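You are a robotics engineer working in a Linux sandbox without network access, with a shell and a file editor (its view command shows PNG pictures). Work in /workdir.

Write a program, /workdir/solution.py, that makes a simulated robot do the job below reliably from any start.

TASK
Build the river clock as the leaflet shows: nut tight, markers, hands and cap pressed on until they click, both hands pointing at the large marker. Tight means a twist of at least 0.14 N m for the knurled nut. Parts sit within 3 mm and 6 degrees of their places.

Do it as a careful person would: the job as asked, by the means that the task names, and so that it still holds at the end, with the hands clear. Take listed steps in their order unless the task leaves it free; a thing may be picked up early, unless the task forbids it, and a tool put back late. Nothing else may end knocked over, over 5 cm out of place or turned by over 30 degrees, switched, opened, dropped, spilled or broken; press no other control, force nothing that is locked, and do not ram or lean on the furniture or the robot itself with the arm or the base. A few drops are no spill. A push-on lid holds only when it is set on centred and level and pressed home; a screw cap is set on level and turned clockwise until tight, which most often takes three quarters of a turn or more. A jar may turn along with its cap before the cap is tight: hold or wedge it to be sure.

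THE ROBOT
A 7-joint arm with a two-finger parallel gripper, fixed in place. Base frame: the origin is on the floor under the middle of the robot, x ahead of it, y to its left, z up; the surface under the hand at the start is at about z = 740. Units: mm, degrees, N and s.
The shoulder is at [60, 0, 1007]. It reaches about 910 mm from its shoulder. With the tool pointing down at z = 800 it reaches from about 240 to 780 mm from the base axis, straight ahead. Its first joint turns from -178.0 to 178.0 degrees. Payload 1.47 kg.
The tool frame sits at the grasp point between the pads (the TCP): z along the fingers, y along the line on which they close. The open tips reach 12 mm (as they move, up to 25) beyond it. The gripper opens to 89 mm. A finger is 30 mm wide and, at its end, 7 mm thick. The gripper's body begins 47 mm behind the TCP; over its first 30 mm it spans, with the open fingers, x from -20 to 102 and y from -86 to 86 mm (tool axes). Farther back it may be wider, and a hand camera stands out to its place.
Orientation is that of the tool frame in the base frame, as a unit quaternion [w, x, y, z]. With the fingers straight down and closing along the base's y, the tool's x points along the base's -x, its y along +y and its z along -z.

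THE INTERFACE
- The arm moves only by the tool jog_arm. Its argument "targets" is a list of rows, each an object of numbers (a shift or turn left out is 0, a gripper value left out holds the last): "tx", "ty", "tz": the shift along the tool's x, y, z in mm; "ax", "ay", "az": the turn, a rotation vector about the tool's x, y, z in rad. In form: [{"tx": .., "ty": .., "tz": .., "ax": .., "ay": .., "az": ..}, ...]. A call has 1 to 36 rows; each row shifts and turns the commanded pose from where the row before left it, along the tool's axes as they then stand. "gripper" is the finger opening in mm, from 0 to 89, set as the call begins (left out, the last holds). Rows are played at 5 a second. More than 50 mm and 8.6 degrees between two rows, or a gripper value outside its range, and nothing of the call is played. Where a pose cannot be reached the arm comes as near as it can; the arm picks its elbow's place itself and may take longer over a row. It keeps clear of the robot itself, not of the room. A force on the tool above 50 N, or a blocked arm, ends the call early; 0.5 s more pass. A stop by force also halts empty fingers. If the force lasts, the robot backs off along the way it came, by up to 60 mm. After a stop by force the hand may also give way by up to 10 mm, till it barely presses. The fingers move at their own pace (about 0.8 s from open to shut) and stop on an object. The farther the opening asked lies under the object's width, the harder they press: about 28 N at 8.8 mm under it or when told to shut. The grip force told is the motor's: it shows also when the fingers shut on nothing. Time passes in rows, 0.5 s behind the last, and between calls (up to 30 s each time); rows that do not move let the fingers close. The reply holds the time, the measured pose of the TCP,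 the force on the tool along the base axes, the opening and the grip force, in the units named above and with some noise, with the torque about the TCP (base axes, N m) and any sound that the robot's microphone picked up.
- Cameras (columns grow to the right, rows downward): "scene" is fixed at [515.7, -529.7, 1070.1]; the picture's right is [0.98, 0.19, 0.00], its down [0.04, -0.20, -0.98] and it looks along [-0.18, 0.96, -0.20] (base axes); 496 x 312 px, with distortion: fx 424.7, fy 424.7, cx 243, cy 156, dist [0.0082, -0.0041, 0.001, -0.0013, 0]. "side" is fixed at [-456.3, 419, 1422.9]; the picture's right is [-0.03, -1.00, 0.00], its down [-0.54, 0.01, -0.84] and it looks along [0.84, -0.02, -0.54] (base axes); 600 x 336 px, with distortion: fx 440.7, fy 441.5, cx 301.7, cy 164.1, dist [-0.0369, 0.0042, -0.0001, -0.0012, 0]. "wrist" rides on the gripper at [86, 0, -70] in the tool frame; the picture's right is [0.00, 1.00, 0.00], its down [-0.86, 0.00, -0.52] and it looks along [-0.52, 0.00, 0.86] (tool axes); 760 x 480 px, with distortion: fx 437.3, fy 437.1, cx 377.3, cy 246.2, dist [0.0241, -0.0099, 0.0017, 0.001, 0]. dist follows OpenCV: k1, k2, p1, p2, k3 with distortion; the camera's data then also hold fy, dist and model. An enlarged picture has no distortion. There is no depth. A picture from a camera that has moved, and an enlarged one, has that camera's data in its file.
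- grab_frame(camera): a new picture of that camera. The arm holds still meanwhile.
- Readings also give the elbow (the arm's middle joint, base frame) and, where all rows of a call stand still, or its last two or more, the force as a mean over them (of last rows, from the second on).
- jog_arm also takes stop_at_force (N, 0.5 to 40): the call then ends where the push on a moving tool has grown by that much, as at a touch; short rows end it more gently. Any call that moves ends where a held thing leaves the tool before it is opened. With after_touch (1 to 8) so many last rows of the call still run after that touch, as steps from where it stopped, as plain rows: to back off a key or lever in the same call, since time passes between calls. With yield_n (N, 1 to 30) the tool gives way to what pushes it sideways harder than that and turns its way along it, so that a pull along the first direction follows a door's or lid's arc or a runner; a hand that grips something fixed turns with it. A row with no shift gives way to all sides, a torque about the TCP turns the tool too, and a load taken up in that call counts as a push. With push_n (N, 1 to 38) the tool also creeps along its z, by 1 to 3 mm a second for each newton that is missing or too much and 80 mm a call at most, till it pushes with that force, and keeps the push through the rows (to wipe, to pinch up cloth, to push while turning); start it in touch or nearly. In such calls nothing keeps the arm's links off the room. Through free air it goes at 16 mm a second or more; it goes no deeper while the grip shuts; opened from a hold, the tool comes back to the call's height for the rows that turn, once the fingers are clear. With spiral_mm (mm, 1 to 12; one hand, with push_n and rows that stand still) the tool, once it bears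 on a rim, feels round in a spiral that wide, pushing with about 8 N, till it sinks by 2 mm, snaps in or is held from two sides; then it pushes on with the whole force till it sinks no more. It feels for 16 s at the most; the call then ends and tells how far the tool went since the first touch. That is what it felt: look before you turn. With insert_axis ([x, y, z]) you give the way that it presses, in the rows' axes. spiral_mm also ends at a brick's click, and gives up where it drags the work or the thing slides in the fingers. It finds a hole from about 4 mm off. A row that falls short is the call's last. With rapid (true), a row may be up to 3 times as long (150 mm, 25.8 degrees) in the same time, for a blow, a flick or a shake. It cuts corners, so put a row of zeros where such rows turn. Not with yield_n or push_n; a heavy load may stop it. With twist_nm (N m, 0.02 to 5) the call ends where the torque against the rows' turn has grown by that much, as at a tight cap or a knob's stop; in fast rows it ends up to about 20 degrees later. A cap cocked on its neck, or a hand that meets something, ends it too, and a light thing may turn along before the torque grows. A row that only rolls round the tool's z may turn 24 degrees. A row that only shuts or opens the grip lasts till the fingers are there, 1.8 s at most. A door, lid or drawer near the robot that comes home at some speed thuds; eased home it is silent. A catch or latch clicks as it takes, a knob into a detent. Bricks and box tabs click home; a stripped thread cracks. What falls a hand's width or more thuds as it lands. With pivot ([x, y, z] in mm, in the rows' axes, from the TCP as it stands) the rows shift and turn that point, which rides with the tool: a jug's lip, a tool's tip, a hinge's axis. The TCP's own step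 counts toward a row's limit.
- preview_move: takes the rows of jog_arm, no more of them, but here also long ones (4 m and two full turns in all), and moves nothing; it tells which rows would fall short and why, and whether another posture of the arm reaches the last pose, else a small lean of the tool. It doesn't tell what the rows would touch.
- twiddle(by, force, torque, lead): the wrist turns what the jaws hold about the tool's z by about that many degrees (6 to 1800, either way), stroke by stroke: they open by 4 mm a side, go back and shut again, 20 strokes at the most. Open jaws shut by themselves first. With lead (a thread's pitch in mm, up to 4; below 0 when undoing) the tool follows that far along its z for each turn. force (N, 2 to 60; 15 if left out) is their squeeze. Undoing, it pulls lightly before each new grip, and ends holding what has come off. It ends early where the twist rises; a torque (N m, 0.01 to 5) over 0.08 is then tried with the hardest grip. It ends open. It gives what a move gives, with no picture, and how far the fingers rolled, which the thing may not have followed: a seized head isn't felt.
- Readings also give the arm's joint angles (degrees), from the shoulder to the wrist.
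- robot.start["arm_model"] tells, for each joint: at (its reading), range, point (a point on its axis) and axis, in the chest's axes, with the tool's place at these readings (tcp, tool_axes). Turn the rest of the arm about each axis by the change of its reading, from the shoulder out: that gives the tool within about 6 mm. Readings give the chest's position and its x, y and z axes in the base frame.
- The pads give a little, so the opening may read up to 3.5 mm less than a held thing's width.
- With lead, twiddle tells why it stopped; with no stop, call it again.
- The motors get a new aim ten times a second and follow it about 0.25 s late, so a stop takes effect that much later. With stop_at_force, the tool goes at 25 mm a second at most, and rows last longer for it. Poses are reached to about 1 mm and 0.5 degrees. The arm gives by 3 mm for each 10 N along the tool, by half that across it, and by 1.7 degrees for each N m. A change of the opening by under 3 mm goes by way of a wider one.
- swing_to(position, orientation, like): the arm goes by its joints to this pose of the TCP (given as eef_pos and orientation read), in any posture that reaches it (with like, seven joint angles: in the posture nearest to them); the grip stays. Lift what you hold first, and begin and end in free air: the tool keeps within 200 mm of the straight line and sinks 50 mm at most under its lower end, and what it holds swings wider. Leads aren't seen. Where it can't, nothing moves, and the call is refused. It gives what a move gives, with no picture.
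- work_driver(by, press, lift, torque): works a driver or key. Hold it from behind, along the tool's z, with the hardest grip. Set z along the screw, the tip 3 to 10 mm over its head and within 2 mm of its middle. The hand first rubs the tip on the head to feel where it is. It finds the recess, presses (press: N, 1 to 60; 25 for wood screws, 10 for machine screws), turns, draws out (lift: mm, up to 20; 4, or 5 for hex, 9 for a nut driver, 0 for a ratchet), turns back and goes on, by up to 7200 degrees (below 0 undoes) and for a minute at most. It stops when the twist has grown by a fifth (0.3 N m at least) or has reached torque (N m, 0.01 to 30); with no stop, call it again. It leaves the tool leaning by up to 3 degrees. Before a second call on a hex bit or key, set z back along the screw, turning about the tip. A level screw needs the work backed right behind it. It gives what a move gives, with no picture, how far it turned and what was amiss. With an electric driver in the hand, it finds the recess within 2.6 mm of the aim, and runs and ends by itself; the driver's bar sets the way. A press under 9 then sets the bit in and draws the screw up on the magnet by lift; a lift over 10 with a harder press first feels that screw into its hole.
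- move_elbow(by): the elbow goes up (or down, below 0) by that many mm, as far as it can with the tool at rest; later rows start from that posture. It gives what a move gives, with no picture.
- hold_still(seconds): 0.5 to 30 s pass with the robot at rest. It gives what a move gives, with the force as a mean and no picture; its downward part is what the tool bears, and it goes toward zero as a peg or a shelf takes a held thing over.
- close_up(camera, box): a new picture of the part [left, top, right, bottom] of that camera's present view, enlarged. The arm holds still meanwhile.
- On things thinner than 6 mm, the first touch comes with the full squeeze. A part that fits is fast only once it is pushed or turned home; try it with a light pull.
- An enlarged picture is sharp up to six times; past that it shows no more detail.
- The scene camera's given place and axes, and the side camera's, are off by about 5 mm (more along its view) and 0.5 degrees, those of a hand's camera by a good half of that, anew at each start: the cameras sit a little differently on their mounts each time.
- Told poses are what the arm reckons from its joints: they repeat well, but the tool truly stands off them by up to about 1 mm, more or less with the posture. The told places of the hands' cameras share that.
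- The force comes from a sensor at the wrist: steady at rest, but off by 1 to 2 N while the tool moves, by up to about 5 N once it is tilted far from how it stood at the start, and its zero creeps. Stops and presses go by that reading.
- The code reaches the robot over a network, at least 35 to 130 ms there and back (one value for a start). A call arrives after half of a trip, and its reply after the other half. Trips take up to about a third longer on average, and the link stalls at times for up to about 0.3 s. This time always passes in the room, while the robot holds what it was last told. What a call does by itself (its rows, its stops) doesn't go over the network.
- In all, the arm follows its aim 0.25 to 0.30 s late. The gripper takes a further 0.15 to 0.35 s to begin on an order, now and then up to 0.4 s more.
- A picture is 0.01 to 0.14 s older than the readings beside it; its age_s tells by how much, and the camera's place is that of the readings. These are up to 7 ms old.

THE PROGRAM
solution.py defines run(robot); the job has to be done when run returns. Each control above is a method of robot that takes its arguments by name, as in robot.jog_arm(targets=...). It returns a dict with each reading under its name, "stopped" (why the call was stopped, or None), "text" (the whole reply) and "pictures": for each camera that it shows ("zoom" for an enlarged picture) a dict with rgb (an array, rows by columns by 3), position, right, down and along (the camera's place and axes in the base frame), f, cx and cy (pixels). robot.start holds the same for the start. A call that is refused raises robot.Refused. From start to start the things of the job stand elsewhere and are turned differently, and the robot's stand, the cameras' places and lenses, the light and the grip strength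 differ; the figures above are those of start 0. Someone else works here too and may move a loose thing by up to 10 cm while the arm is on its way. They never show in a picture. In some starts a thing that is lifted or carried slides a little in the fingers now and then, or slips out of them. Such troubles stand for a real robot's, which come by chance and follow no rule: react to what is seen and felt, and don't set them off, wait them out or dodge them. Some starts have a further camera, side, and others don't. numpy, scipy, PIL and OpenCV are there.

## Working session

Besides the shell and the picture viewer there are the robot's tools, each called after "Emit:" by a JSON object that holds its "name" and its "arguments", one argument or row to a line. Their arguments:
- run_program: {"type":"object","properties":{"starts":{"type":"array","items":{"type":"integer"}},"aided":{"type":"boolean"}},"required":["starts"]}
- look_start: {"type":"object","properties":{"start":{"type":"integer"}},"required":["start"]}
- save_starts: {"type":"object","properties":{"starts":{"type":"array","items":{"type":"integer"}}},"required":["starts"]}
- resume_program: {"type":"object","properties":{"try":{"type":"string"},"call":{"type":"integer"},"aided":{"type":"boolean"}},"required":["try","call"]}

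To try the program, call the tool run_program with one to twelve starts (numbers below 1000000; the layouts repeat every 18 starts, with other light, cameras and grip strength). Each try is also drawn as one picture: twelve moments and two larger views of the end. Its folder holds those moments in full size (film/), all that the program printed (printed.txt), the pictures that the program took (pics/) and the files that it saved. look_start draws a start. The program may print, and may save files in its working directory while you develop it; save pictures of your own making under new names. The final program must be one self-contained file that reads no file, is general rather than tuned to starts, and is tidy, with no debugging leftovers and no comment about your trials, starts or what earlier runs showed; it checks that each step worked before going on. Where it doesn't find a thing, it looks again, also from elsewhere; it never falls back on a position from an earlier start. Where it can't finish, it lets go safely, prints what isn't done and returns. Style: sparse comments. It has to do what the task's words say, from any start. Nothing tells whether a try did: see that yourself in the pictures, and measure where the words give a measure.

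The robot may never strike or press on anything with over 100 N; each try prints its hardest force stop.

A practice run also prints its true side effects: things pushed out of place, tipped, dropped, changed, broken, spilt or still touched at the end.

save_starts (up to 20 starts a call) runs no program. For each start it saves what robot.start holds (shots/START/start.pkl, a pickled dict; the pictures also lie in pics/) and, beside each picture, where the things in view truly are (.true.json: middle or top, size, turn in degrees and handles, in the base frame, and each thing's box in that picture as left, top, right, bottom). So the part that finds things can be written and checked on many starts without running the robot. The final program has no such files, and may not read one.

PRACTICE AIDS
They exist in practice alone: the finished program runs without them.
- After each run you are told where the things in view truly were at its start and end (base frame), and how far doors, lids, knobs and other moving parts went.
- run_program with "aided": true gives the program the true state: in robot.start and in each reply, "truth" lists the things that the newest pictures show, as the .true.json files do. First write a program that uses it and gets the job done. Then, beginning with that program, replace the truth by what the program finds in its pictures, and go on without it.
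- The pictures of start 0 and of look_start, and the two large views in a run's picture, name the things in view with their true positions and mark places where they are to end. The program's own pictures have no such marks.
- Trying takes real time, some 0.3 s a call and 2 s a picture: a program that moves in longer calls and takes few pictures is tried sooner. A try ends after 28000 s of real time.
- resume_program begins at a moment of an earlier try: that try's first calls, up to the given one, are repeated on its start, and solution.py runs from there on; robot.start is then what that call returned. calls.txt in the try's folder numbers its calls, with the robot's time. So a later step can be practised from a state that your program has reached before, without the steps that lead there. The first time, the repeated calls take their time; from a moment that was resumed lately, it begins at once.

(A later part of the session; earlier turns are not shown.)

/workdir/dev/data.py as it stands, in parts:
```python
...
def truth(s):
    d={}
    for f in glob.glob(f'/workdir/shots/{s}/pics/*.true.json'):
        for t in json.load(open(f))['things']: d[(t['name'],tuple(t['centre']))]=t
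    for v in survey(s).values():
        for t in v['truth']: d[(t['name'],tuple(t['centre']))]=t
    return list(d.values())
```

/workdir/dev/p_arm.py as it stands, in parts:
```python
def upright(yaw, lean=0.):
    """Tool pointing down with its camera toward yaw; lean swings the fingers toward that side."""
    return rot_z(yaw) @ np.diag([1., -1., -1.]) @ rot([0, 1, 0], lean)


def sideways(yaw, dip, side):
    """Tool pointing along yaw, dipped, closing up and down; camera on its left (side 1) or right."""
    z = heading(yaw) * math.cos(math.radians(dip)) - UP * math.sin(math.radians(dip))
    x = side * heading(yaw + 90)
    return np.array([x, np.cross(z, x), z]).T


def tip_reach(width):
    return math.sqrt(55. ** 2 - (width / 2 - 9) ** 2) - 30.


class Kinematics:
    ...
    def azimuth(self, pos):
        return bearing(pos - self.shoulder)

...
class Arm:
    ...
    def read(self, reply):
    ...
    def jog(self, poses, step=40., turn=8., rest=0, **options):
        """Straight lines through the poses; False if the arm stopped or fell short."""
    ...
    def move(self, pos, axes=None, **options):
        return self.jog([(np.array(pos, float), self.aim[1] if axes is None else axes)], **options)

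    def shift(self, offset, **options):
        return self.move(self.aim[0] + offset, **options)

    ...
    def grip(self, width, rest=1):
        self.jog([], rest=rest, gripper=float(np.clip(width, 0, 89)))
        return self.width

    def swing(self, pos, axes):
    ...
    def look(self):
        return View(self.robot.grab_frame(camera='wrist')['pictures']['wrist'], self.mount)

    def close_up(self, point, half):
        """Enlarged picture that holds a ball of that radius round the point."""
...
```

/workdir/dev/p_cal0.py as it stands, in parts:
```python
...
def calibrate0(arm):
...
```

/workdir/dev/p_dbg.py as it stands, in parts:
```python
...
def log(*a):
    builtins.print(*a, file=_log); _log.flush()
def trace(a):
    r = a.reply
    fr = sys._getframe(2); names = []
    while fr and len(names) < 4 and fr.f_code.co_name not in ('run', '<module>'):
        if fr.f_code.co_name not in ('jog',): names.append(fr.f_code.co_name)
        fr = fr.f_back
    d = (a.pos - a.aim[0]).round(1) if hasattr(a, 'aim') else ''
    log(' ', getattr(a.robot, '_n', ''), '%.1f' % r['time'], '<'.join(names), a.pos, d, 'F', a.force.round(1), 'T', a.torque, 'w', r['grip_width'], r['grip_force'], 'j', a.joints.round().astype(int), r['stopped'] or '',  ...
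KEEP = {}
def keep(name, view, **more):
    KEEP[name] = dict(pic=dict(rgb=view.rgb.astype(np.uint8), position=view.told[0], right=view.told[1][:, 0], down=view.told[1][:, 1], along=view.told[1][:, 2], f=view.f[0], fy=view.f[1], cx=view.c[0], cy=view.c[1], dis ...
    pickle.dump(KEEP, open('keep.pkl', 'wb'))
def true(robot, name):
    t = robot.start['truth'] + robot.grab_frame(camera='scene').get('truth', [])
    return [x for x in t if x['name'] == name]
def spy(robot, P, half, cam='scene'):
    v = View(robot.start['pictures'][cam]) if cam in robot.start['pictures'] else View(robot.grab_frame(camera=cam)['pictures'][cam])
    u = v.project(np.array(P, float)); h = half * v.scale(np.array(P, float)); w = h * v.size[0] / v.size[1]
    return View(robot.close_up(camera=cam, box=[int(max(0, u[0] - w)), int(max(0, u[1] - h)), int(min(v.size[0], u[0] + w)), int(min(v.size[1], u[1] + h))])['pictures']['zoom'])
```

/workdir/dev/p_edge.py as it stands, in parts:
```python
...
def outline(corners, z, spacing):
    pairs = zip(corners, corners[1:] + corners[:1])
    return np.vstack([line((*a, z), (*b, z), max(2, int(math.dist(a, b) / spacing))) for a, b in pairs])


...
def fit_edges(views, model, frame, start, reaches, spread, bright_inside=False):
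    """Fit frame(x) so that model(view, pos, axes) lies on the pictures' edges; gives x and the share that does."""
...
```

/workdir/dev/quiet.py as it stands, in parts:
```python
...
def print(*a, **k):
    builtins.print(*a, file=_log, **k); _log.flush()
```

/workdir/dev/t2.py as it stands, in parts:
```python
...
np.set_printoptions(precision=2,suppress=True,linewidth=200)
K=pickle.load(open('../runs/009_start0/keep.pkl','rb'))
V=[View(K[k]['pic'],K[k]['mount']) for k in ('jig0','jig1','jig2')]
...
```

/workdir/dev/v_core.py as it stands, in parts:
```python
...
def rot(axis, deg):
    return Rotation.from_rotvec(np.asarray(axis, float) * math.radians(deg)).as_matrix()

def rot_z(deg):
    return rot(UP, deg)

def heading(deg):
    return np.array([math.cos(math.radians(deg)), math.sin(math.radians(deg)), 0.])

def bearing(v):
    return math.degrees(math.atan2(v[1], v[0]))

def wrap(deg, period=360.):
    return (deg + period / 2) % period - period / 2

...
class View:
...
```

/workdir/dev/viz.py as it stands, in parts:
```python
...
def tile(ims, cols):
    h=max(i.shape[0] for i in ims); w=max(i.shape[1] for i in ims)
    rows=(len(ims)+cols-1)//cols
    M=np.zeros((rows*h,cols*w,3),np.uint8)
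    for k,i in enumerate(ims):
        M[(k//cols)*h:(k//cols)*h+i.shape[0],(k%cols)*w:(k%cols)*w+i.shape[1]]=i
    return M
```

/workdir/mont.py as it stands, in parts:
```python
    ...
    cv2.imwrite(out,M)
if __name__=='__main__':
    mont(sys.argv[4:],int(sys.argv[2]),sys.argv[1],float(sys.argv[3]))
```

```bash
cd /workdir/dev; cat p_arm.py p_cal0.py e3.py data.py viz.py
```

```text
def upright(yaw, lean=0.):
    """Tool pointing down with its camera toward yaw; lean swings the fingers toward that side."""
    return rot_z(yaw) @ np.diag([1., -1., -1.]) @ rot([0, 1, 0], lean)


def sideways(yaw, dip, side):
    """Tool pointing along yaw, dipped, closing up and down; camera on its left (side 1) or right."""
    z = heading(yaw) * math.cos(math.radians(dip)) - UP * math.sin(math.radians(dip))
    x = side * heading(yaw + 90)
    return np.array([x, np.cross(z, x), z]).T


def tip_reach(width):
    return math.sqrt(55. ** 2 - (width / 2 - 9) ** 2) - 30.


class Kinematics:
    def __init__(self, start):
        model = start['arm_model']
        chest, origin = np.array(start['chest axes'], float).T, np.array(start['chest position'], float)
        self.zero, self.limits = np.array(model['at'], float), np.array(model['range'], float)
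        self.points = np.array(model['point']) @ chest.T + origin
        self.axes = unit(np.array(model['axis']) @ chest.T)
        self.tcp = chest @ model['tcp'] + origin
        self.tool = Rotation.from_matrix(chest @ np.array(model['tool_axes']).T).as_matrix()
        self.cross = [np.cross(np.eye(3), a) for a in self.axes]
        self.shoulder = self.points[1]

    def forward(self, joints):
        turn, shift, points, axes = np.eye(3), np.zeros(3), np.zeros((7, 3)), np.zeros((7, 3))
        for i, a in enumerate(np.radians(joints - self.zero)):
            points[i], axes[i], k = turn @ self.points[i] + shift, turn @ self.axes[i], self.cross[i]
            turn = turn @ (np.eye(3) + math.sin(a) * k + (1 - math.cos(a)) * k @ k)
            shift = points[i] - turn @ self.points[i]
        return turn @ self.tcp + shift, turn @ self.tool, points, axes

    def solve(self, pos, axes, seed):
        """Joint angles near the seed with the elbow up, or None."""
        joints = np.array(seed, float)
        for step in range(45):
            p, r, points, directions = self.forward(joints)
            error = np.r_[(pos - p) / 300, Rotation.from_matrix(axes @ r.T).as_rotvec()]
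            if step > 8 and np.abs(error).max() < 1e-3:
                return joints
            jac = np.vstack([np.cross(directions, p - points).T / 300, directions.T])
            inverse = jac.T @ np.linalg.inv(jac @ jac.T + 1e-4 * np.eye(6))
            change = inverse @ error
            if step < 12:
                change -= (np.eye(7) - inverse @ jac)[2] * math.radians(joints[2]) * .7
            change *= min(1., .4 / max(np.abs(change).max(), 1e-9))
            joints = np.clip(joints + np.degrees(change), self.limits[:, 0] + 6, self.limits[:, 1] - 6)
        return None

    def azimuth(self, pos):
        return bearing(pos - self.shoulder)

    def posture(self, pos, axes):
        azimuth = self.azimuth(pos - 200 * axes[:, 2])
        if axes[2, 2] < -.62:
            return self.solve(pos, axes, [azimuth, 10, 0, 100, 0, 60, wrap(azimuth - bearing(axes[:, 0]))])
        across = wrap(bearing(axes[:, 2]) - azimuth)
        side = np.sign(np.cross(axes[:, 2], axes[:, 0])[2])
        return self.solve(pos, axes, [azimuth, 30, 0, 130, math.copysign(180 - abs(across), across), 75, 80 * side])


class Arm:
    def __init__(self, robot):
        self.robot, self.kin = robot, Kinematics(robot.start)
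        self.mount = np.zeros(6)
        self.heard = ''
        self.read(robot.start)
        self.aim = self.pos, self.axes
        self.lens = View(robot.start['pictures']['wrist'])
        self.lens_place = self.axes.T @ (self.lens.pos - self.pos), self.axes.T @ self.lens.axes

    def read(self, reply):
        w, x, y, z = reply['orientation']
        self.pos, self.axes = np.array(reply['eef_pos'], float), Rotation.from_quat([x, y, z, w]).as_matrix()
        self.force = np.array(reply.get('mean force', reply['wrist_force']), float)
        self.torque = np.array(reply['torque'], float)
        self.width, self.joints = reply['grip_width'], np.array(reply['joint angles'], float)
        self.reply = reply
        trace(self)

    def jog(self, poses, step=40., turn=8., rest=0, **options):
        """Straight lines through the poses; False if the arm stopped or fell short."""
        rows, (p, r) = [], self.aim
        for pos, axes in poses:
            spin = Rotation.from_matrix(r.T @ axes).as_rotvec()
            n = max(1, math.ceil(max(np.linalg.norm(pos - p) / step, np.degrees(np.linalg.norm(spin)) / turn)))
            for _ in range(n):
                rows.append(dict(zip(('tx', 'ty', 'tz', 'ax', 'ay', 'az'), map(float, np.r_[r.T @ (pos - p), spin] / n))))
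                r = r @ Rotation.from_rotvec(spin / n).as_matrix()
            p = pos
        rows += [{'tx': 0.}] * rest
        self.aim = np.array(p, float), r
        for first in range(0, len(rows), 36):
            self.read(self.robot.jog_arm(targets=rows[first:first + 36], **options))
            if self.reply['stopped'] or 'out of reach' in self.reply['text']:
                self.aim = self.pos, self.axes
                return False
        return True

    def move(self, pos, axes=None, **options):
        return self.jog([(np.array(pos, float), self.aim[1] if axes is None else axes)], **options)

    def shift(self, offset, **options):
        return self.move(self.aim[0] + offset, **options)

    def settle(self, pos, axes=None, **options):
        """Move in free air and take out what the arm is left off by."""
        axes = self.aim[1] if axes is None else axes
        if not self.move(pos, axes, rest=2, **options):
            return False
        for _ in range(3):
            askew = np.degrees(Rotation.from_matrix(self.axes @ axes.T).magnitude())
            if np.linalg.norm(self.pos - pos) < .2 and askew < .25:
                break
            self.aim = self.pos, self.axes
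            self.move(pos, axes, rest=2)
        return True

    def grip(self, width, rest=1):
        self.jog([], rest=rest, gripper=float(np.clip(width, 0, 89)))
        return self.width

    def swing(self, pos, axes):
        joints = self.kin.posture(pos, axes)
        if joints is None:
            return False
        x, y, z, w = Rotation.from_matrix(axes).as_quat()
        try:
            self.read(self.robot.swing_to(position=[float(v) for v in pos], orientation=[float(v) for v in (w, x, y, z)],
                                          like=[float(v) for v in joints]))
        except self.robot.Refused:
            return False
        self.aim = self.pos, self.axes
        return not self.reply['stopped']

    def look(self):
        return View(self.robot.grab_frame(camera='wrist')['pictures']['wrist'], self.mount)

    def close_up(self, point, half):
        """Enlarged picture that holds a ball of that radius round the point."""
        lens = self.lens
        lens.told = self.pos + self.axes @ self.lens_place[0], self.axes @ self.lens_place[1]
        lens.correct(self.mount)
        span = np.minimum(np.array([lens.size[0] / lens.size[1], 1.]) * half * lens.scale(point), lens.size / 2)
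        centre = np.clip(lens.project(point), span, lens.size - span)
        box = [int(round(v)) for v in np.r_[centre - span, centre + span]]
        return View(self.robot.close_up(camera='wrist', box=box)['pictures']['zoom'], self.mount)
DOTS=np.array([62*heading(a) for a in (30,60,120,150,210,240,300,330)])
def spot(v,P):
    g=np.arange(-5,5.01,.25); X,Y=np.meshgrid(g,g)
    for it in range(3):
        uv=v.project(P+np.stack([X,Y,0*X],-1))
        if not v.inside(uv).all(): return None
        im=v.sample(uv)[...,0]
        r=np.hypot(X,Y)
        if it==0:
            b=cv2.GaussianBlur(im,(0,0),6); i=np.unravel_index(np.argmax(b),b.shape); P=P+[X[i],Y[i],0]; continue
        hi=np.median(im[r<1.3]); lo=np.median(im[(r>3.7)&(r<5)])
        if hi<1.25*lo or hi<60: return None
        w=np.clip(((im-lo)/(hi-lo)-.3)/.4,0,1)*(r<4)
        P=P+[(w*X).sum()/w.sum(),(w*Y).sum()/w.sum(),0]
    if not 14<w.sum()/16<27: return None
    return v.project(P)
def calibrate0(arm):
    f = true(arm.robot, 'clock face')[0]
    c = np.array(f['centre'])-5.5*heading(f['yaw']+90)+[0,0,7]
    az = arm.kin.azimuth(c); obs = []
    for dy, h in ((-130, 130), (0, 100), (130, 130)):
        R = upright(az + dy); p = c + [0, 0, h] - R @ [86 - (h + 70) * .55, 0, 0]
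        arm.swing(p, R); arm.move(p, R, rest=2)
        v = arm.look(); M=c+DOTS@rot_z(f['yaw']).T
        o=[(i,spot(v,P)) for i,P in enumerate(M)]; o=[x for x in o if x[1] is not None]
        obs.append((v,[x[0] for x in o],np.array([x[1] for x in o])))
    def res(x):
        out=[]
        for v,i,uv in obs:
            v.correct(x[:6]); out.append((v.project(x[6:9]+DOTS[i]@rot_z(x[9]).T)-uv).ravel())
        return np.concatenate(out+[x[:3]/30,x[3:6]/3,[x[8]-778]])
    r=least_squares(res,np.r_[np.zeros(6),c,f['yaw']],loss='soft_l1',f_scale=.3)
    arm.mount = r.x[:6]; log('cal', r.x, np.sqrt(np.mean(r.fun**2)))
    return r.x[6:9], r.x[9]
def run(robot):
    arm = Arm(robot)
    c, yaw = calibrate0(arm)
    J = np.array([378., 491.4, 752]); az = arm.kin.azimuth(J)
    for k, (dy, h) in enumerate(((0, 170), (-90, 170), (90, 170))):
        R = upright(az + dy); p = J + [0, 0, h] - R @ [86 - (h + 70) * .55, 0, 0]
        arm.swing(p, R); arm.settle(p, R)
        keep('jig%d' % k, arm.look(), mount=arm.mount)
    R = upright(az); arm.grip(20)
    arm.settle(J + [0, 0, 80], R); keep('fingers', arm.close_up(arm.pos - [0,0,25], 25), mount=arm.mount, pos=arm.pos, axes=arm.axes)
    for step in (1., 2., 5.):
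        arm.settle(J + [0, 0, 35], R)
        arm.shift([0, 0, -15], step=step, stop_at_force=3.)
        arm.jog([], rest=3)
        arm.shift([0, 0, .5], rest=3)
        arm.shift([0, 0, .5], rest=3)
        arm.shift([0, 0, 8], rest=3)
    arm.settle(J + [0, 0, 35], R)
    for d in (.2, .2, .2, -.2, -.2, -.2, .5, -.5):
        arm.shift([d, 0, 0], rest=2)
    arm.shift([0, 0, 130])
    arm.grip(89)
    m = true(robot, 'clock movement')[0]; M = np.array(m['centre'], float); M[2] = 740
    for k, dy in enumerate((0, 45)):
        R = upright(m['yaw'] + dy); arm.settle(M + [0, 0, 130], R)
        keep('mov%d' % k, arm.close_up(M + [0,0,25], 55), mount=arm.mount)
import pickle,glob,json
def survey(s):
    f=glob.glob(f'/workdir/runs/00[78]_start{s}/e.pkl')[0]
    return pickle.load(open(f,'rb'))
def truth(s):
    d={}
    for f in glob.glob(f'/workdir/shots/{s}/pics/*.true.json'):
        for t in json.load(open(f))['things']: d[(t['name'],tuple(t['centre']))]=t
    for v in survey(s).values():
        for t in v['truth']: d[(t['name'],tuple(t['centre']))]=t
    return list(d.values())
import numpy as np, cv2, pickle
def proj(p, P):
    P = np.asarray(P, float)
    A = np.array([p['right'], p['down'], p['along']], float)
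    q = (P - np.array(p['position'])) @ A.T
    x, y = q[..., 0] / q[..., 2], q[..., 1] / q[..., 2]
    if p.get('dist') is not None:
        k1, k2, p1, p2, k3 = p['dist']; r2 = x * x + y * y
        d = 1 + k1 * r2 + k2 * r2 * r2
        x, y = x * d + 2 * p1 * x * y + p2 * (r2 + 2 * x * x), y * d + p1 * (r2 + 2 * y * y) + 2 * p2 * x * y
    return np.stack([p['cx'] + p['f'] * x, p['cy'] + p.get('fy', p['f']) * y], -1)
def rect(p, o, ex, ey, xr, yr, s, grid=10, gain=1.0):
    xs = np.arange(xr[0], xr[1], 1 / s); ys = np.arange(yr[0], yr[1], 1 / s)
    X, Y = np.meshgrid(xs, ys)
    P = np.array(o) + X[..., None] * np.array(ex) + Y[..., None] * np.array(ey)
    uv = proj(p, P).astype(np.float32)
    im = cv2.remap(np.ascontiguousarray(p['rgb'][..., ::-1]), uv[..., 0], uv[..., 1], cv2.INTER_CUBIC)
    if gain != 1: im = (255 * (im / 255.) ** gain).astype(np.uint8)
    if grid:
        ov = im.copy()
        for x in range(int(np.ceil(xr[0] / grid)) * grid, xr[1], grid):
            u = int(round((x - xr[0]) * s)); cv2.line(ov, (u, 0), (u, im.shape[0]), (0, 255, 0), 1); cv2.putText(im, str(x), (u + 1, 10), 0, .35, (255, 255, 0), 1)
        for y in range(int(np.ceil(yr[0] / grid)) * grid, yr[1], grid):
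            v = int(round((y - yr[0]) * s)); cv2.line(ov, (0, v), (im.shape[1], v), (0, 255, 0), 1); cv2.putText(im, str(y), (1, v - 2), 0, .35, (255, 255, 0), 1)
        im = cv2.addWeighted(im, .75, ov, .25, 0)
    return im
def tile(ims, cols):
    h=max(i.shape[0] for i in ims); w=max(i.shape[1] for i in ims)
    rows=(len(ims)+cols-1)//cols
    M=np.zeros((rows*h,cols*w,3),np.uint8)
    for k,i in enumerate(ims):
        M[(k//cols)*h:(k//cols)*h+i.shape[0],(k%cols)*w:(k%cols)*w+i.shape[1]]=i
    return M
```

View /workdir/start0/pics/000_wrist.png

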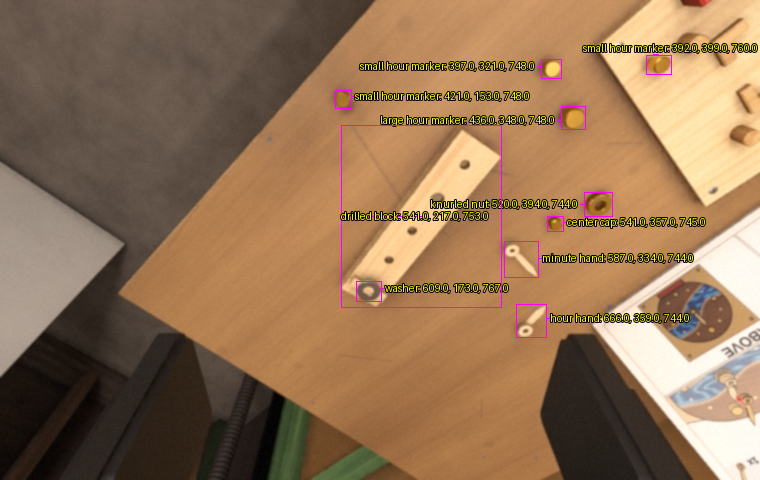

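View /workdir/start0/pics/000_scene.png

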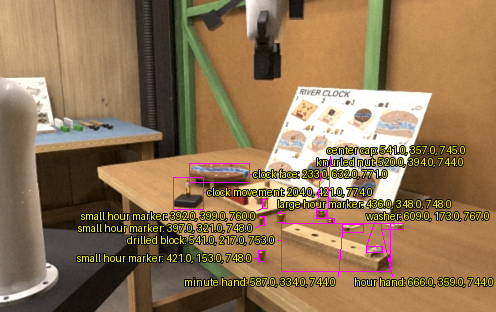

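```bash
cd /workdir/dev; python3 -c "
from data import *
for t in truth(0): print({k:v for k,v in t.items() if k!='box'})
"; nproc; free -g
```

```text
{'name': 'clock movement', 'centre': [204.0, 421.0, 774.0], 'size': [56.0, 56.0, 68.0], 'yaw': 88.0, 'tilt': 0, 'foot_top_z': [740.0, 808.0]}
{'name': 'clock face', 'centre': [233.0, 632.0, 771.0], 'size': [170.0, 159.0, 14.0], 'yaw': -24.0, 'tilt': 0, 'foot_top_z': [764.0, 778.0]}
{'name': 'washer', 'centre': [609.0, 173.0, 767.0], 'size': [25.0, 25.0, 2.0], 'yaw': -123.0, 'tilt': 0, 'foot_top_z': [766.0, 768.0]}
{'name': 'large hour marker', 'centre': [436.0, 348.0, 748.0], 'size': [16.0, 16.0, 17.0], 'yaw': -147.0, 'tilt': 0, 'foot_top_z': [740.0, 757.0]}
{'name': 'small hour marker', 'centre': [392.0, 399.0, 760.0], 'size': [12.0, 12.0, 17.0], 'yaw': 54.0, 'tilt': 0, 'foot_top_z': [752.0, 769.0]}
{'name': 'small hour marker', 'centre': [397.0, 321.0, 748.0], 'size': [12.0, 12.0, 17.0], 'yaw': -147.0, 'tilt': 0, 'foot_top_z': [740.0, 757.0]}
{'name': 'small hour marker', 'centre': [421.0, 153.0, 748.0], 'size': [12.0, 12.0, 17.0], 'yaw': 34.0, 'tilt': 0, 'foot_top_z': [740.0, 757.0]}
{'name': 'knurled nut', 'centre': [520.0, 394.0, 744.0], 'size': [22.0, 22.0, 9.0], 'yaw': -71.0, 'tilt': 0, 'foot_top_z': [740.0, 749.0]}
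{'name': 'hour hand', 'centre': [666.0, 359.0, 744.0], 'size': [16.0, 46.0, 8.0], 'yaw': 59.0, 'tilt': 0, 'foot_top_z': [740.0, 748.0]}
{'name': 'minute hand', 'centre': [587.0, 334.0, 744.0], 'size': [14.0, 58.0, 8.0], 'yaw': -46.0, 'tilt': 0, 'foot_top_z': [740.0, 748.0]}
{'name': 'center cap', 'centre': [541.0, 357.0, 745.0], 'size': [12.0, 12.0, 10.0], 'yaw': -52.0, 'tilt': 0, 'foot_top_z': [740.0, 749.0]}
{'name': 'drilled block', 'centre': [541.0, 217.0, 753.0], 'size': [200.0, 44.0, 26.0], 'yaw': -33.0, 'tilt': 0, 'foot_top_z': [740.0, 766.0]}
{'name': 'drying rest', 'centre': [231.0, 627.0, 752.0], 'size': [96.0, 120.0, 24.0], 'yaw': -36.0, 'tilt': 0, 'foot_top_z': [740.0, 764.0]}
{'name': 'leaflet', 'centre': [570.0, 634.0, 873.0], 'size': [420.0, 193.0, 265.0], 'yaw': -39.0, 'tilt': 0, 'foot_top_z': [740.0, 1005.0]}
2
               total        used        free      shared  buff/cache   available
Mem:               3           0           3           0           0           3
Swap:              0           0           0
```

```bash
cd /workdir/dev; cat > x_common.py <<'EOF'
def view_pose(target, yaw, h):
    R = upright(yaw)
    return np.array(target, float) + [0, 0, h] - R @ [86 - (h + 70) * .55, 0, 0], R
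def goto(arm, pos, yaw, safe=None, rest=2, **o):
    """upright travel, turning the way joint 7 allows"""
    pos = np.array(pos, float); p0, R0 = arm.aim
    z = max(p0[2], pos[2], safe or 0)
    y0 = bearing(R0[:, 0]); a0 = arm.kin.azimuth(p0); a1 = arm.kin.azimuth(pos)
    turn = a1 - a0 + wrap(yaw - a1) - wrap(y0 - a0)
    A, B = np.r_[p0[:2], z], np.r_[pos[:2], z]
    n = max(1, math.ceil(abs(turn) / 8), math.ceil(np.linalg.norm(B - A) / 40))
    poses = ([(A, R0)] if z > p0[2] + .1 else []) + [(A + (B - A) * k / n, upright(y0 + turn * k / n)) for k in range(1, n + 1)]
    if z > pos[2] + .1: poses.append((pos, upright(yaw)))
    return arm.jog(poses, turn=8.5, step=45, rest=rest, **o)
BOARD = outline([(-100, -94.6), (100, -94.6), (100, 100.4), (-100, 100.4)], 0, 6)
def near_yaw(yaw, period, to):
    return to + wrap(yaw - to, period)
EOF
cat > e4.py <<'EOF'
def run(robot):
    arm = Arm(robot)
    c, fyaw = calibrate0(arm)
    J = np.array([378., 491.4, 752]); az = arm.kin.azimuth(J)
    vs = []
    for dy in (80, -80):
        p, R = view_pose(J, az + dy, 170); goto(arm, p, az + dy); vs.append(arm.look())
    x, q = fit_edges(vs, lambda v, p, a: BOARD, level_frame, [*J, -44.5], (3, 1.5, 1), np.array([5, 5, .05, 3]), True)
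    log('jig', x, q); J, jyaw = x[:3], x[3]
    # marker off the board
    M = np.array([392., 399., 769.]); 
    goto(arm, M + [0, 0, 70], jyaw + 90, gripper=26.)
    keep('mk', arm.close_up(M - [0, 0, 8], 20), mount=arm.mount)
    arm.move(M + [0, 0, 25 + 1.3 - 8], rest=2, step=20)
    arm.grip(0); arm.shift([0, 0, 40], rest=2)
    keep('mk_held', arm.close_up(arm.pos - [0, 0, 25], 20), mount=arm.mount, pos=arm.pos, axes=arm.axes)
    goto(arm, [340, 330, 790], jyaw + 90)
    arm.shift([0, 0, -25], step=5, stop_at_force=3.)
    arm.grip(26); arm.shift([0, 0, 60])
    # movement
    m = true(robot, 'clock movement')[0]; M = np.r_[m['centre'][:2], 758.]; az = arm.kin.azimuth(M)
    yaw = near_yaw(m['yaw'], 90, az); vs = []
    for dy in (90, 0):
        p, R = view_pose(M, yaw + dy, 110); goto(arm, p, yaw + dy, safe=870, gripper=89.); vs.append(arm.close_up(M, 50)); keep('mov%d' % dy, vs[-1], mount=arm.mount)
    SQ = outline([(-28, -28), (28, -28), (28, 28), (-28, 28)], 0, 3)
    x, q = fit_edges(vs, lambda v, p, a: SQ, level_frame, [*M, yaw], (2, 1, .6), np.array([5, 5, .05, 3]))
    log('mov', x, q); M, yaw = x[:3], x[3]
    goto(arm, M + [0, 0, 100], yaw, gripper=72.)
    arm.move(np.r_[M[:2], 749 + 21.6 + 1.3], rest=2, step=25)
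    arm.grip(0); off = arm.axes.T @ (M - arm.pos); log('off', off)
    arm.shift([0, 0, 45], rest=3)
    keep('mov_held', arm.close_up(arm.pos - [0, 0, 10], 45), mount=arm.mount, pos=arm.pos, axes=arm.axes)
    yaw = near_yaw(jyaw, 90, arm.kin.azimuth(J)); R = upright(yaw)
    T = J - R @ [off[0], 0, 0] + [0, 0, 9 + 21.6 + 1.3]
    goto(arm, T + [0, 0, 12], yaw, safe=825)
    keep('mov_over', arm.close_up(arm.pos - [0, 0, 20], 55), mount=arm.mount, pos=arm.pos, axes=arm.axes)
    arm.shift([0, 0, -16], step=3, stop_at_force=6.)
    arm.jog([], rest=3)
    spy(robot, J + [0, 0, 30], 50)
    arm.grip(68); arm.shift([0, 0, 90], gripper=72.)
    vs = []
    for dy in (90, 0):
        p, R = view_pose(J + [0, 0, 18], yaw + dy, 110); goto(arm, p, yaw + dy, gripper=89.); vs.append(arm.close_up(J + [0, 0, 18], 50)); keep('nest%d' % dy, vs[-1], mount=arm.mount)
    x, q = fit_edges(vs, lambda v, p, a: SQ, level_frame, [*(J + [0, 0, 18]), yaw], (2, 1, .6), np.array([5, 5, .05, 3]))
    log('mov in nest', x, q)
    log('STATE', repr(dict(mount=arm.mount.round(4).tolist(), c=c.round(2).tolist(), fyaw=round(fyaw, 2), J=J.round(2).tolist(), jyaw=round(jyaw, 2), S=x.round(2).tolist())))
EOF
cat > b.sh <<'EOF'
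#!/bin/bash
cd /workdir/dev; cat v_core.py p_dbg.py p_edge.py p_arm.py p_cal0.py x_common.py "$@" > ../solution.py; python3 -m py_compile ../solution.py
EOF
cat > l.sh <<'EOF'
#!/bin/bash
cd /workdir; d=$(ls -d runs/* | tail -1); echo $d; cut -c1-${1:-200} $d/log.txt
EOF
chmod +x b.sh l.sh
python3 - <<'EOF'
import re
s=open('p_dbg.py').read()
s=s.replace("""    log(' ', getattr(a.robot, '_n', ''), '%.1f' % r['time'], '<'.join(names), a.pos, d, 'F', a.force.round(1), 'T', a.torque, 'w', r['grip_width'], r['grip_force'], 'j', a.joints.round().astype(int), r['stopped'] or '', *[l for l in r['text'].split('\\n') if l.split(':')[0] not in _STD])""",
"""    f = lambda v, n=1: ','.join('%.*f' % (n, x) for x in v)
    log(' %.0f' % r['time'], '<'.join(names[:2]), f(a.pos), 'd', f(d), 'F', f(a.force), 'T', f(a.torque, 2), 'w', r['grip_width'], round(r['grip_force']), *(['j', f(a.joints, 0)] if JOINTS else []), r['stopped'] or '', *[l for l in r['text'].split('\\n') if l.split(':')[0] not in _STD])
JOINTS = False""")
open('p_dbg.py','w').write(s)
EOF
./b.sh e4.py
```

```text
(no output)
```

Emit:
{"name": "run_program", "arguments": {
  "starts": [0],
  "aided": true
}}

```text
start 0: the program ran to its end; ended at 72 s after 45 calls; force stops 0; side effects: none; picture: runs/010_start0/film.png
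truly, at the start (base frame, mm): clock movement middle [204.0, 421.0, 774.0], turned 88.0 degrees; clock face middle [233.0, 632.0, 771.0], turned -24.0 degrees; washer middle [609.0, 173.0, 767.0], turned -123.0 degrees; large hour marker middle [436.0, 348.0, 748.0], turned -147.0 degrees; small hour marker middle [392.0, 399.0, 760.0], turned 54.0 degrees; small hour marker middle [397.0, 321.0, 748.0], turned -147.0 degrees; small hour marker middle [421.0, 153.0, 748.0], turned 34.0 degrees; knurled nut middle [520.0, 394.0, 744.0], turned -71.0 degrees; hour hand middle [666.0, 359.0, 744.0], turned 59.0 degrees; minute hand middle [587.0, 334.0, 744.0], turned -46.0 degrees; center cap middle [541.0, 357.0, 745.0], turned -52.0 degrees; drilled block middle [541.0, 217.0, 753.0], turned -33.0 degrees
truly, at the end (base frame, mm): clock movement middle [379.0, 492.0, 786.0], turned 45.0 degrees; clock face middle [233.0, 632.0, 771.0], turned -24.0 degrees; washer middle [609.0, 173.0, 767.0], turned -123.0 degrees; large hour marker middle [436.0, 348.0, 748.0], turned -147.0 degrees; small hour marker middle [341.0, 328.0, 748.0], turned 55.0 degrees; small hour marker middle [397.0, 321.0, 748.0], turned -147.0 degrees; small hour marker middle [421.0, 153.0, 748.0], turned 34.0 degrees; knurled nut middle [520.0, 394.0, 744.0], turned -71.0 degrees; hour hand middle [666.0, 359.0, 744.0], turned 59.0 degrees; minute hand middle [587.0, 334.0, 744.0], turned -46.0 degrees; center cap middle [541.0, 357.0, 745.0], turned -52.0 degrees; leaflet middle [570.0, 634.0, 873.0], turned -39.0 degrees; drying rest middle [231.0, 627.0, 752.0], turned -36.0 degrees; drilled block middle [541.0, 217.0, 753.0], turned -33.0 degrees
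```

```bash
cd /workdir/dev; ./l.sh
```

```text
runs/010_start0
 0 __init__ 425.8,180.7,1060.0 d  F 0.0,0.0,0.0 T 0.00,0.00,0.00 w 88.7 0 
 6 swing<calibrate0 244.2,606.8,907.9 d -181.6,426.1,-152.1 F 0.1,0.2,0.0 T -0.03,0.01,0.00 w 88.7 0 
 8 move<calibrate0 244.3,607.7,907.9 d -0.1,0.4,-0.1 F -0.3,0.1,0.1 T -0.03,-0.05,0.00 w 88.7 0 
 11 swing<calibrate0 232.6,634.7,878.2 d -11.8,27.4,-29.8 F 0.0,0.2,0.5 T -0.03,0.00,0.00 w 88.7 0 
 12 move<calibrate0 232.6,633.7,877.6 d -0.1,-0.5,-0.4 F 0.0,-0.2,0.3 T 0.02,0.02,0.00 w 88.7 0 
 16 swing<calibrate0 208.6,616.8,908.2 d -24.1,-17.4,30.2 F -0.2,-0.2,-0.3 T 0.02,-0.02,0.00 w 88.7 0 
 17 move<calibrate0 209.3,616.9,908.2 d 0.3,-0.0,0.2 F -0.0,-0.2,-0.1 T 0.01,-0.01,-0.01 w 88.7 0 
cal [ -0.67  -1.52   1.08   0.22   0.41  -0.26 229.85 627.25 778.   -23.71] 0.11221319447575517
 20 goto 344.9,523.5,922.0 d 0.6,0.8,0.0 F -0.1,0.1,0.2 T -0.02,-0.05,-0.01 w 88.7 0 
 26 goto 420.8,473.8,922.4 d 0.4,0.3,0.4 F -0.0,0.1,0.1 T -0.01,-0.01,0.00 w 88.7 0 
jig [377.28 491.94 751.73 -44.7 ] 0.8115384615384615
 29 goto 392.9,399.0,839.5 d 0.9,0.0,0.5 F 0.3,0.2,-0.3 T -0.02,0.01,0.00 w 26.0 0 
 31 move 392.9,398.5,788.0 d 0.9,-0.5,0.7 F 0.9,-0.9,0.6 T -0.06,0.01,-0.01 w 25.7 0 
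 33 grip 392.5,399.4,788.1 d 0.5,0.4,0.8 F 0.2,-0.3,0.6 T -0.05,0.00,0.00 w 12.4 27 
 34 move<shift 392.7,399.3,828.2 d 0.7,0.3,0.9 F -0.2,-0.3,0.6 T -0.01,-0.01,0.00 w 12.4 28 
 36 goto 340.9,329.4,790.8 d 0.9,-0.6,0.8 F -0.0,0.3,-0.1 T -0.05,0.00,0.00 w 12.4 28 
 38 move<shift 340.8,329.9,775.7 d 0.8,-0.1,10.7 F -0.1,-0.2,1.1 T -0.03,0.04,0.00 w 12.4 28 stopped in row 5: the force on the tool changed by as much as was asked; the commanded pose now lies on the
 39 grip 340.8,329.8,775.7 d 0.0,-0.1,0.0 F 0.1,-0.0,0.2 T 0.01,0.04,0.00 w 26.0 0 
 40 move<shift 340.6,329.0,835.8 d -0.2,-0.9,0.1 F -0.2,-0.3,0.0 T 0.03,-0.03,0.00 w 26.0 0 
 45 goto 191.6,421.4,868.1 d 0.6,-0.1,0.1 F -0.1,0.1,0.3 T 0.00,-0.03,-0.01 w 88.4 0 
 49 goto 204.8,434.2,867.6 d 0.3,0.2,-0.4 F -0.3,0.1,0.3 T -0.04,-0.08,0.00 w 88.4 0 
mov [204.02 421.19 757.68  88.05] 0.5
 51 goto 203.7,420.8,857.6 d -0.3,-0.4,-0.1 F -0.2,0.2,0.1 T -0.03,-0.03,0.01 w 71.6 0 
 53 move 204.0,421.3,772.1 d -0.0,0.1,0.2 F -0.1,0.3,0.1 T -0.01,0.01,-0.01 w 71.6 0 
 54 grip 203.9,421.2,772.1 d -0.1,0.0,0.2 F 0.1,0.2,0.3 T -0.06,0.01,-0.01 w 55.9 28 
off [-0.01  0.12 14.42]
 56 move<shift 204.4,421.0,817.1 d 0.4,-0.2,0.2 F -0.1,-0.2,-0.1 T 0.01,-0.01,-0.01 w 55.9 28 
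 59 goto 377.7,492.0,795.8 d 0.4,0.1,0.2 F 0.2,0.3,-0.6 T -0.01,0.04,0.00 w 55.9 28 
 61 move<shift 377.3,491.8,789.7 d 0.0,-0.1,10.1 F -0.9,-0.7,0.2 T -0.03,-0.08,-0.03 w 55.9 28 stopped in row 4: the force on the tool changed by as much as was asked; the commanded pose now lies on t
 62  377.4,492.0,790.0 d 0.1,0.2,0.3 F -0.6,-0.4,0.3 T -0.03,-0.02,-0.01 w 55.9 28 
 64 grip 377.4,492.0,789.9 d 0.1,0.2,0.2 F 0.1,-0.1,0.4 T 0.00,0.03,0.00 w 68.0 0 
 65 move<shift 377.3,492.9,880.1 d 0.0,1.1,0.4 F 0.1,0.4,0.0 T -0.07,0.02,-0.01 w 72.1 0 
 68 goto 368.3,501.9,879.4 d 0.3,0.8,-0.3 F -0.2,0.1,0.2 T -0.01,-0.06,0.00 w 88.7 0 
 72 goto 386.6,502.0,880.0 d 0.2,0.8,0.3 F -0.1,-0.1,0.4 T 0.00,-0.04,0.00 w 88.7 0 
mov in nest [377.76 492.68 767.81  45.23] 0.75
STATE {'mount': [-0.6738, -1.5214, 1.0824, 0.2219, 0.4065, -0.2575], 'c': [229.85, 627.25, 778.0], 'fyaw': np.float64(-23.71), 'J': [377.28, 491.94, 751.73], 'jyaw': np.float64(-44.7), 'S': [377.76, 4
```

```bash
cd /workdir/dev; cat > show.py <<'EOF'
import sys,pickle,glob,cv2,numpy as np
from viz import tile
def show(names,cols=2,run=None,w=640,gamma=.7,out='/workdir/m1.png'):
    run=run or sorted(glob.glob('/workdir/runs/*'))[-1]
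    K=pickle.load(open(run+'/keep.pkl','rb')) if glob.glob(run+'/keep.pkl') else {}
    ims=[]
    for n in names:
        im=K[n]['pic']['rgb'][...,::-1] if n in K else cv2.imread(sorted(glob.glob(run+'/pics/*%s*.png'%n))[-1])
        im=(255*(im/255.)**gamma).astype(np.uint8)
        im=cv2.resize(im,(w,int(w*im.shape[0]/im.shape[1])),interpolation=cv2.INTER_AREA)
        cv2.putText(im,n,(4,14),0,.5,(0,255,255),1); ims.append(im)
    cv2.imwrite(out,tile(ims,cols))
if __name__=='__main__':
    a=sys.argv[1:]; o={}
    while '=' in a[0]:
        k,v=a.pop(0).split('='); o[k]=v if k in('run','out') else eval(v)
    show(a,**o)
EOF
ls ../runs/010_start0/pics | grep png | tr '\n' ' '; python3 show.py cols=3 w=520 mk_held mov0 mov_held mov_over nest0 nest90
```

```text
000_scene.png 000_side.png 000_wrist.png 001_scene.png 005_wrist.png 009_wrist.png 012_wrist.png 015_wrist.png 018_wrist.png 020_zoom.png 025_zoom.png 031_scene.png 033_zoom.png 036_zoom.png 043_zoom.png 045_zoom.png 049_zoom.png 054_zoom.png 056_zoom.png 
```

View /workdir/m1.png

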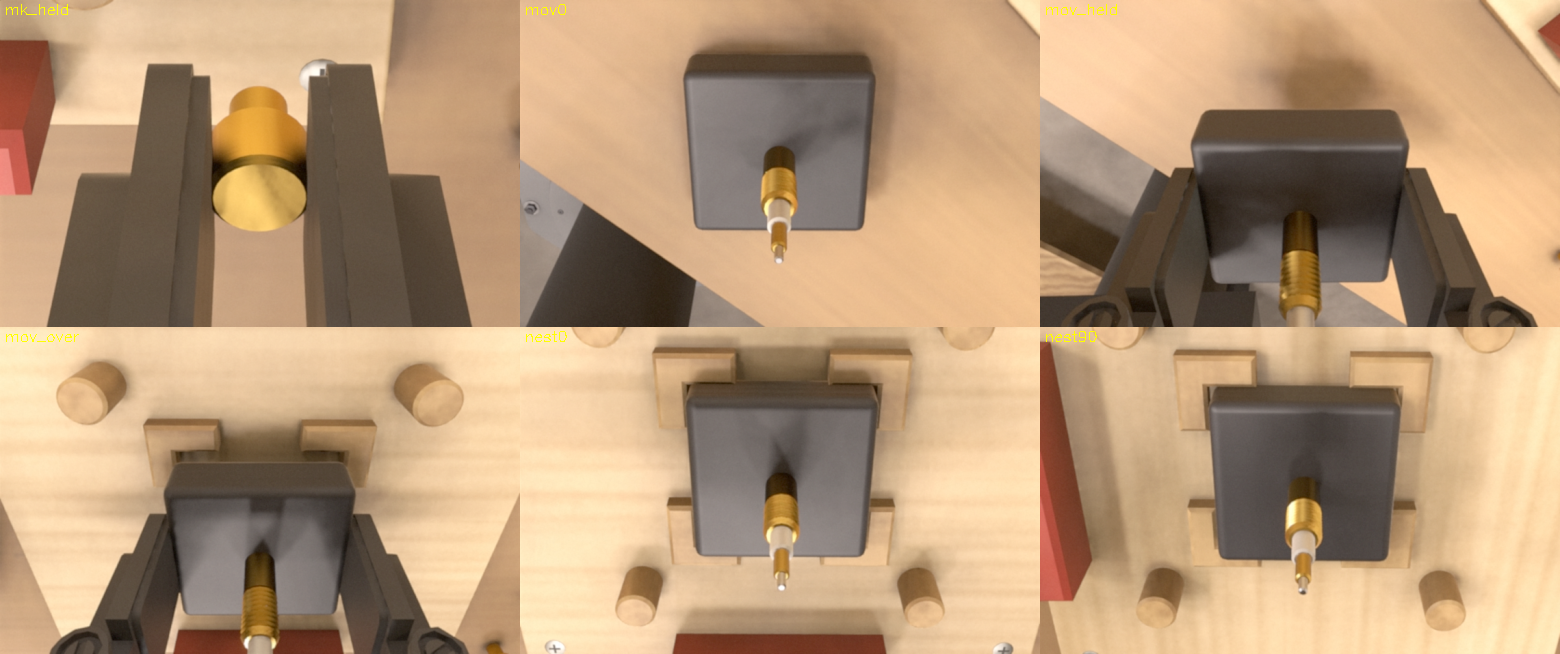

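```bash
cd /workdir/dev; tail -3 ../runs/010_start0/calls.txt | cut -c1-200; grep -h "stopped in row" ../runs/010_start0/log.txt | head -1 | cut -c100-500; grep STATE ../runs/010_start0/log.txt; cat t_ik.py | head -60
```

```text
43 68.3 s close_up
44 71.8 s jog_arm
45 72.1 s close_up
d in row 5: the force on the tool changed by as much as was asked; the commanded pose now lies on the row's line, as far along as the tool got stopped in row 5: the force on the tool changed by as much as was asked; the commanded pose now lies on the row's line, as far along as the tool got
STATE {'mount': [-0.6738, -1.5214, 1.0824, 0.2219, 0.4065, -0.2575], 'c': [229.85, 627.25, 778.0], 'fyaw': np.float64(-23.71), 'J': [377.28, 491.94, 751.73], 'jyaw': np.float64(-44.7), 'S': [377.76, 492.68, 767.81, 45.23]}
from lib0 import *
from v_core import heading, UP
from data import *
st=pickle.load(open('../shots/0/start.pkl','rb')); K=Kin(st)
np.set_printoptions(precision=0,suppress=True,linewidth=200)
def side(h,tilt,s):
    z=heading(h)*math.cos(math.radians(tilt))-UP*math.sin(math.radians(tilt))
    x=s*np.cross(UP,heading(h)); return np.array([x,np.cross(z,x),z]).T
rng=np.random.default_rng(0)
for name,(jx,jy) in (('near',(372,357)),('far',(550,385)),('mid',(378,491))):
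  for az in (180,205,235,270):
    for tilt,zz in ((0,802),(28,780)):
        o=np.array([jx,jy,zz]); R=side(az-45+180,tilt,1); p=o+heading(az-45)*95
        sols=[]
        for t in range(25):
            q0=np.array([math.degrees(math.atan2(p[1],p[0]-60)),20,0,100,0,50,0])+rng.normal(size=7)*[40,30,50,30,120,40,100]
            q,e=K.ik(p,R,np.clip(q0,K.lim[:,0]+5,K.lim[:,1]-5))
            if e<1:
                pts=K.fk(q)[2]; sols.append((pts[5,2]-zz+.1*pts[3,2]-.15*abs(q[2]),q,pts[5],pts[3]))
        sols.sort(key=lambda x:-x[0])
        print(name,az,tilt,len(sols),*(sols[0][1:] if sols else []))
```

```bash
cd /workdir/dev; python3 - <<'EOF'
s=open('p_dbg.py').read()
s=s.replace("r['stopped'] or '', *[l for l in r['text'].split('\\n') if l.split(':')[0] not in _STD])","*[short(l) for l in r['text'].split('\\n') if l.split(':')[0] not in _STD])\ndef short(l):\n    return l.replace('the force on the tool changed by as much as was asked', 'TOUCH').replace(\"; the commanded pose now lies on the row's line, as far along as the tool got\", '')")
open('p_dbg.py','w').write(s)
s=open('p_arm.py').read()
s=s.replace("self.lens = View(robot.start['pictures']['wrist'])","self.lens = self.look()")
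open('p_arm.py','w').write(s)
EOF
cat > x_face.py <<'EOF'
def pinch_pose(edge, axes_face, az, dip, width, side, depth, gap=0.):
    """Tool pose whose lower pad lies `gap` under the face's lower edge point, `depth` from its tip."""
    R = axes_face @ sideways(az + 180, dip, side)
    up = R[:, 1] * np.sign(R[2, 1])
    return edge + up * (width / 2 - gap) + R[:, 2] * (depth - tip_reach(width)), R
def pick_face(arm, c, fyaw, az, side, depth=21., dz=1.):
    F = rot_z(fyaw); base = np.r_[c[:2], 764. + dz]
    r = min(85., 74. / math.cos(math.radians(az - 270)))
    axis = heading(fyaw - 12); pivot = base + 60 * heading(fyaw + 78)
    def pose(tilt, dip, w, gap=0.):
        T = rot(axis, -tilt)
        return pinch_pose(pivot + T @ (base + F @ heading(az) * r - pivot), T @ F, az, dip - tilt, w, side, depth, gap)
    p, R = pose(0, 32, 36, 2.)
    back = heading(fyaw + az) * 40
    arm.grip(36)
    log('swing', arm.swing(p + back + [0, 0, 130], R))
    arm.move(p + back + [0, 0, 25], R, rest=1)
    arm.move(p + back, R, rest=2, stop_at_force=6.)
    arm.move(p, R, rest=2, stop_at_force=6.)
    spy(arm.robot, p, 70); 
    arm.jog([pose(0, 32, 36)] + [pose(t, 32 - 2 * t, 36) for t in (2, 4, 6)], rest=2, turn=2.5)
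    arm.grip(24)
    arm.jog([pose(11, 13.5, 24)], rest=2, turn=2.5)
    spy(arm.robot, p, 70)
    arm.grip(0, rest=3)
    T = rot(axis, -13.3); centre = pivot + T @ (base - pivot)
    hold = arm.axes.T @ (centre - arm.pos), arm.axes.T @ T @ F
    log('hold', hold[0], Rotation.from_matrix(hold[1] @ sideways(az + 180, 0, side)).as_rotvec(degrees=True))
    arm.shift([0, 0, 20], step=8)
    arm.move(np.r_[arm.aim[0][:2], 850], sideways(fyaw + az + 180, 0, side), step=10, turn=3, rest=3)
    return hold
EOF
cat > e5.py <<'EOF'
JOINTS = True
def run(robot):
    arm = Arm(robot); arm.mount = np.array([-0.6738, -1.5214, 1.0824, 0.2219, 0.4065, -0.2575])
    c, fyaw, J, jyaw = np.array([229.85, 627.25, 778.0]), -23.71, np.array([377.8, 492.5, 752]), -44.7
    az, side = 262, 1
    hold = pick_face(arm, c, fyaw, az, side)
    keep('held', arm.look(), mount=arm.mount, pos=arm.pos, axes=arm.axes)
    spy(robot, arm.pos + arm.axes @ hold[0], 70)
    R = sideways(jyaw + az + 180, 0, side)
    p = J - R @ [hold[0][0], 0, hold[0][2]]; p[2] = 838
    arm.move(np.r_[p[:2], 850], R, step=20, turn=4)
    arm.move(p, R, rest=3)
    keep('over', arm.look(), mount=arm.mount, pos=arm.pos, axes=arm.axes)
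    spy(robot, J + [0, 0, 60], 70); spy(robot, J + [0, 0, 60], 90, 'side')
    log([t for t in true(robot, 'clock face')], arm.pos + arm.axes @ hold[0])
EOF
./b.sh x_face.py e5.py
```

```text
(no output)
```

Emit:
{"name": "resume_program", "arguments": {
  "try": "010_start0",
  "call": 44,
  "aided": true
}}

```text
start 0: the program ran to its end; ended at 101 s after 27 calls; force stops 0; side effects: clock dial is still touched; picture: runs/011_start0/film.png
truly, at the start (base frame, mm): clock movement middle [204.0, 421.0, 774.0], turned 88.0 degrees; clock face middle [233.0, 632.0, 771.0], turned -24.0 degrees; washer middle [609.0, 173.0, 767.0], turned -123.0 degrees; large hour marker middle [436.0, 348.0, 748.0], turned -147.0 degrees; small hour marker middle [392.0, 399.0, 760.0], turned 54.0 degrees; small hour marker middle [397.0, 321.0, 748.0], turned -147.0 degrees; small hour marker middle [421.0, 153.0, 748.0], turned 34.0 degrees; knurled nut middle [520.0, 394.0, 744.0], turned -71.0 degrees; hour hand middle [666.0, 359.0, 744.0], turned 59.0 degrees; minute hand middle [587.0, 334.0, 744.0], turned -46.0 degrees; center cap middle [541.0, 357.0, 745.0], turned -52.0 degrees; drilled block middle [541.0, 217.0, 753.0], turned -33.0 degrees
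truly, at the end (base frame, mm): clock movement middle [379.0, 492.0, 786.0], turned 45.0 degrees; clock face middle [390.0, 501.0, 836.0], turned -46.0 degrees; washer middle [609.0, 173.0, 767.0], turned -123.0 degrees; large hour marker middle [436.0, 348.0, 748.0], turned -147.0 degrees; small hour marker middle [341.0, 328.0, 748.0], turned 55.0 degrees; small hour marker middle [397.0, 321.0, 748.0], turned -147.0 degrees; small hour marker middle [421.0, 153.0, 748.0], turned 34.0 degrees; knurled nut middle [520.0, 394.0, 744.0], turned -71.0 degrees; hour hand middle [666.0, 359.0, 744.0], turned 59.0 degrees; minute hand middle [587.0, 334.0, 744.0], turned -46.0 degrees; center cap middle [541.0, 357.0, 745.0], turned -52.0 degrees; drying rest middle [231.0, 627.0, 752.0], turned -36.0 degrees; leaflet middle [570.0, 634.0, 873.0], turned -39.0 degrees; drilled block middle [541.0, 217.0, 753.0], turned -33.0 degrees
```

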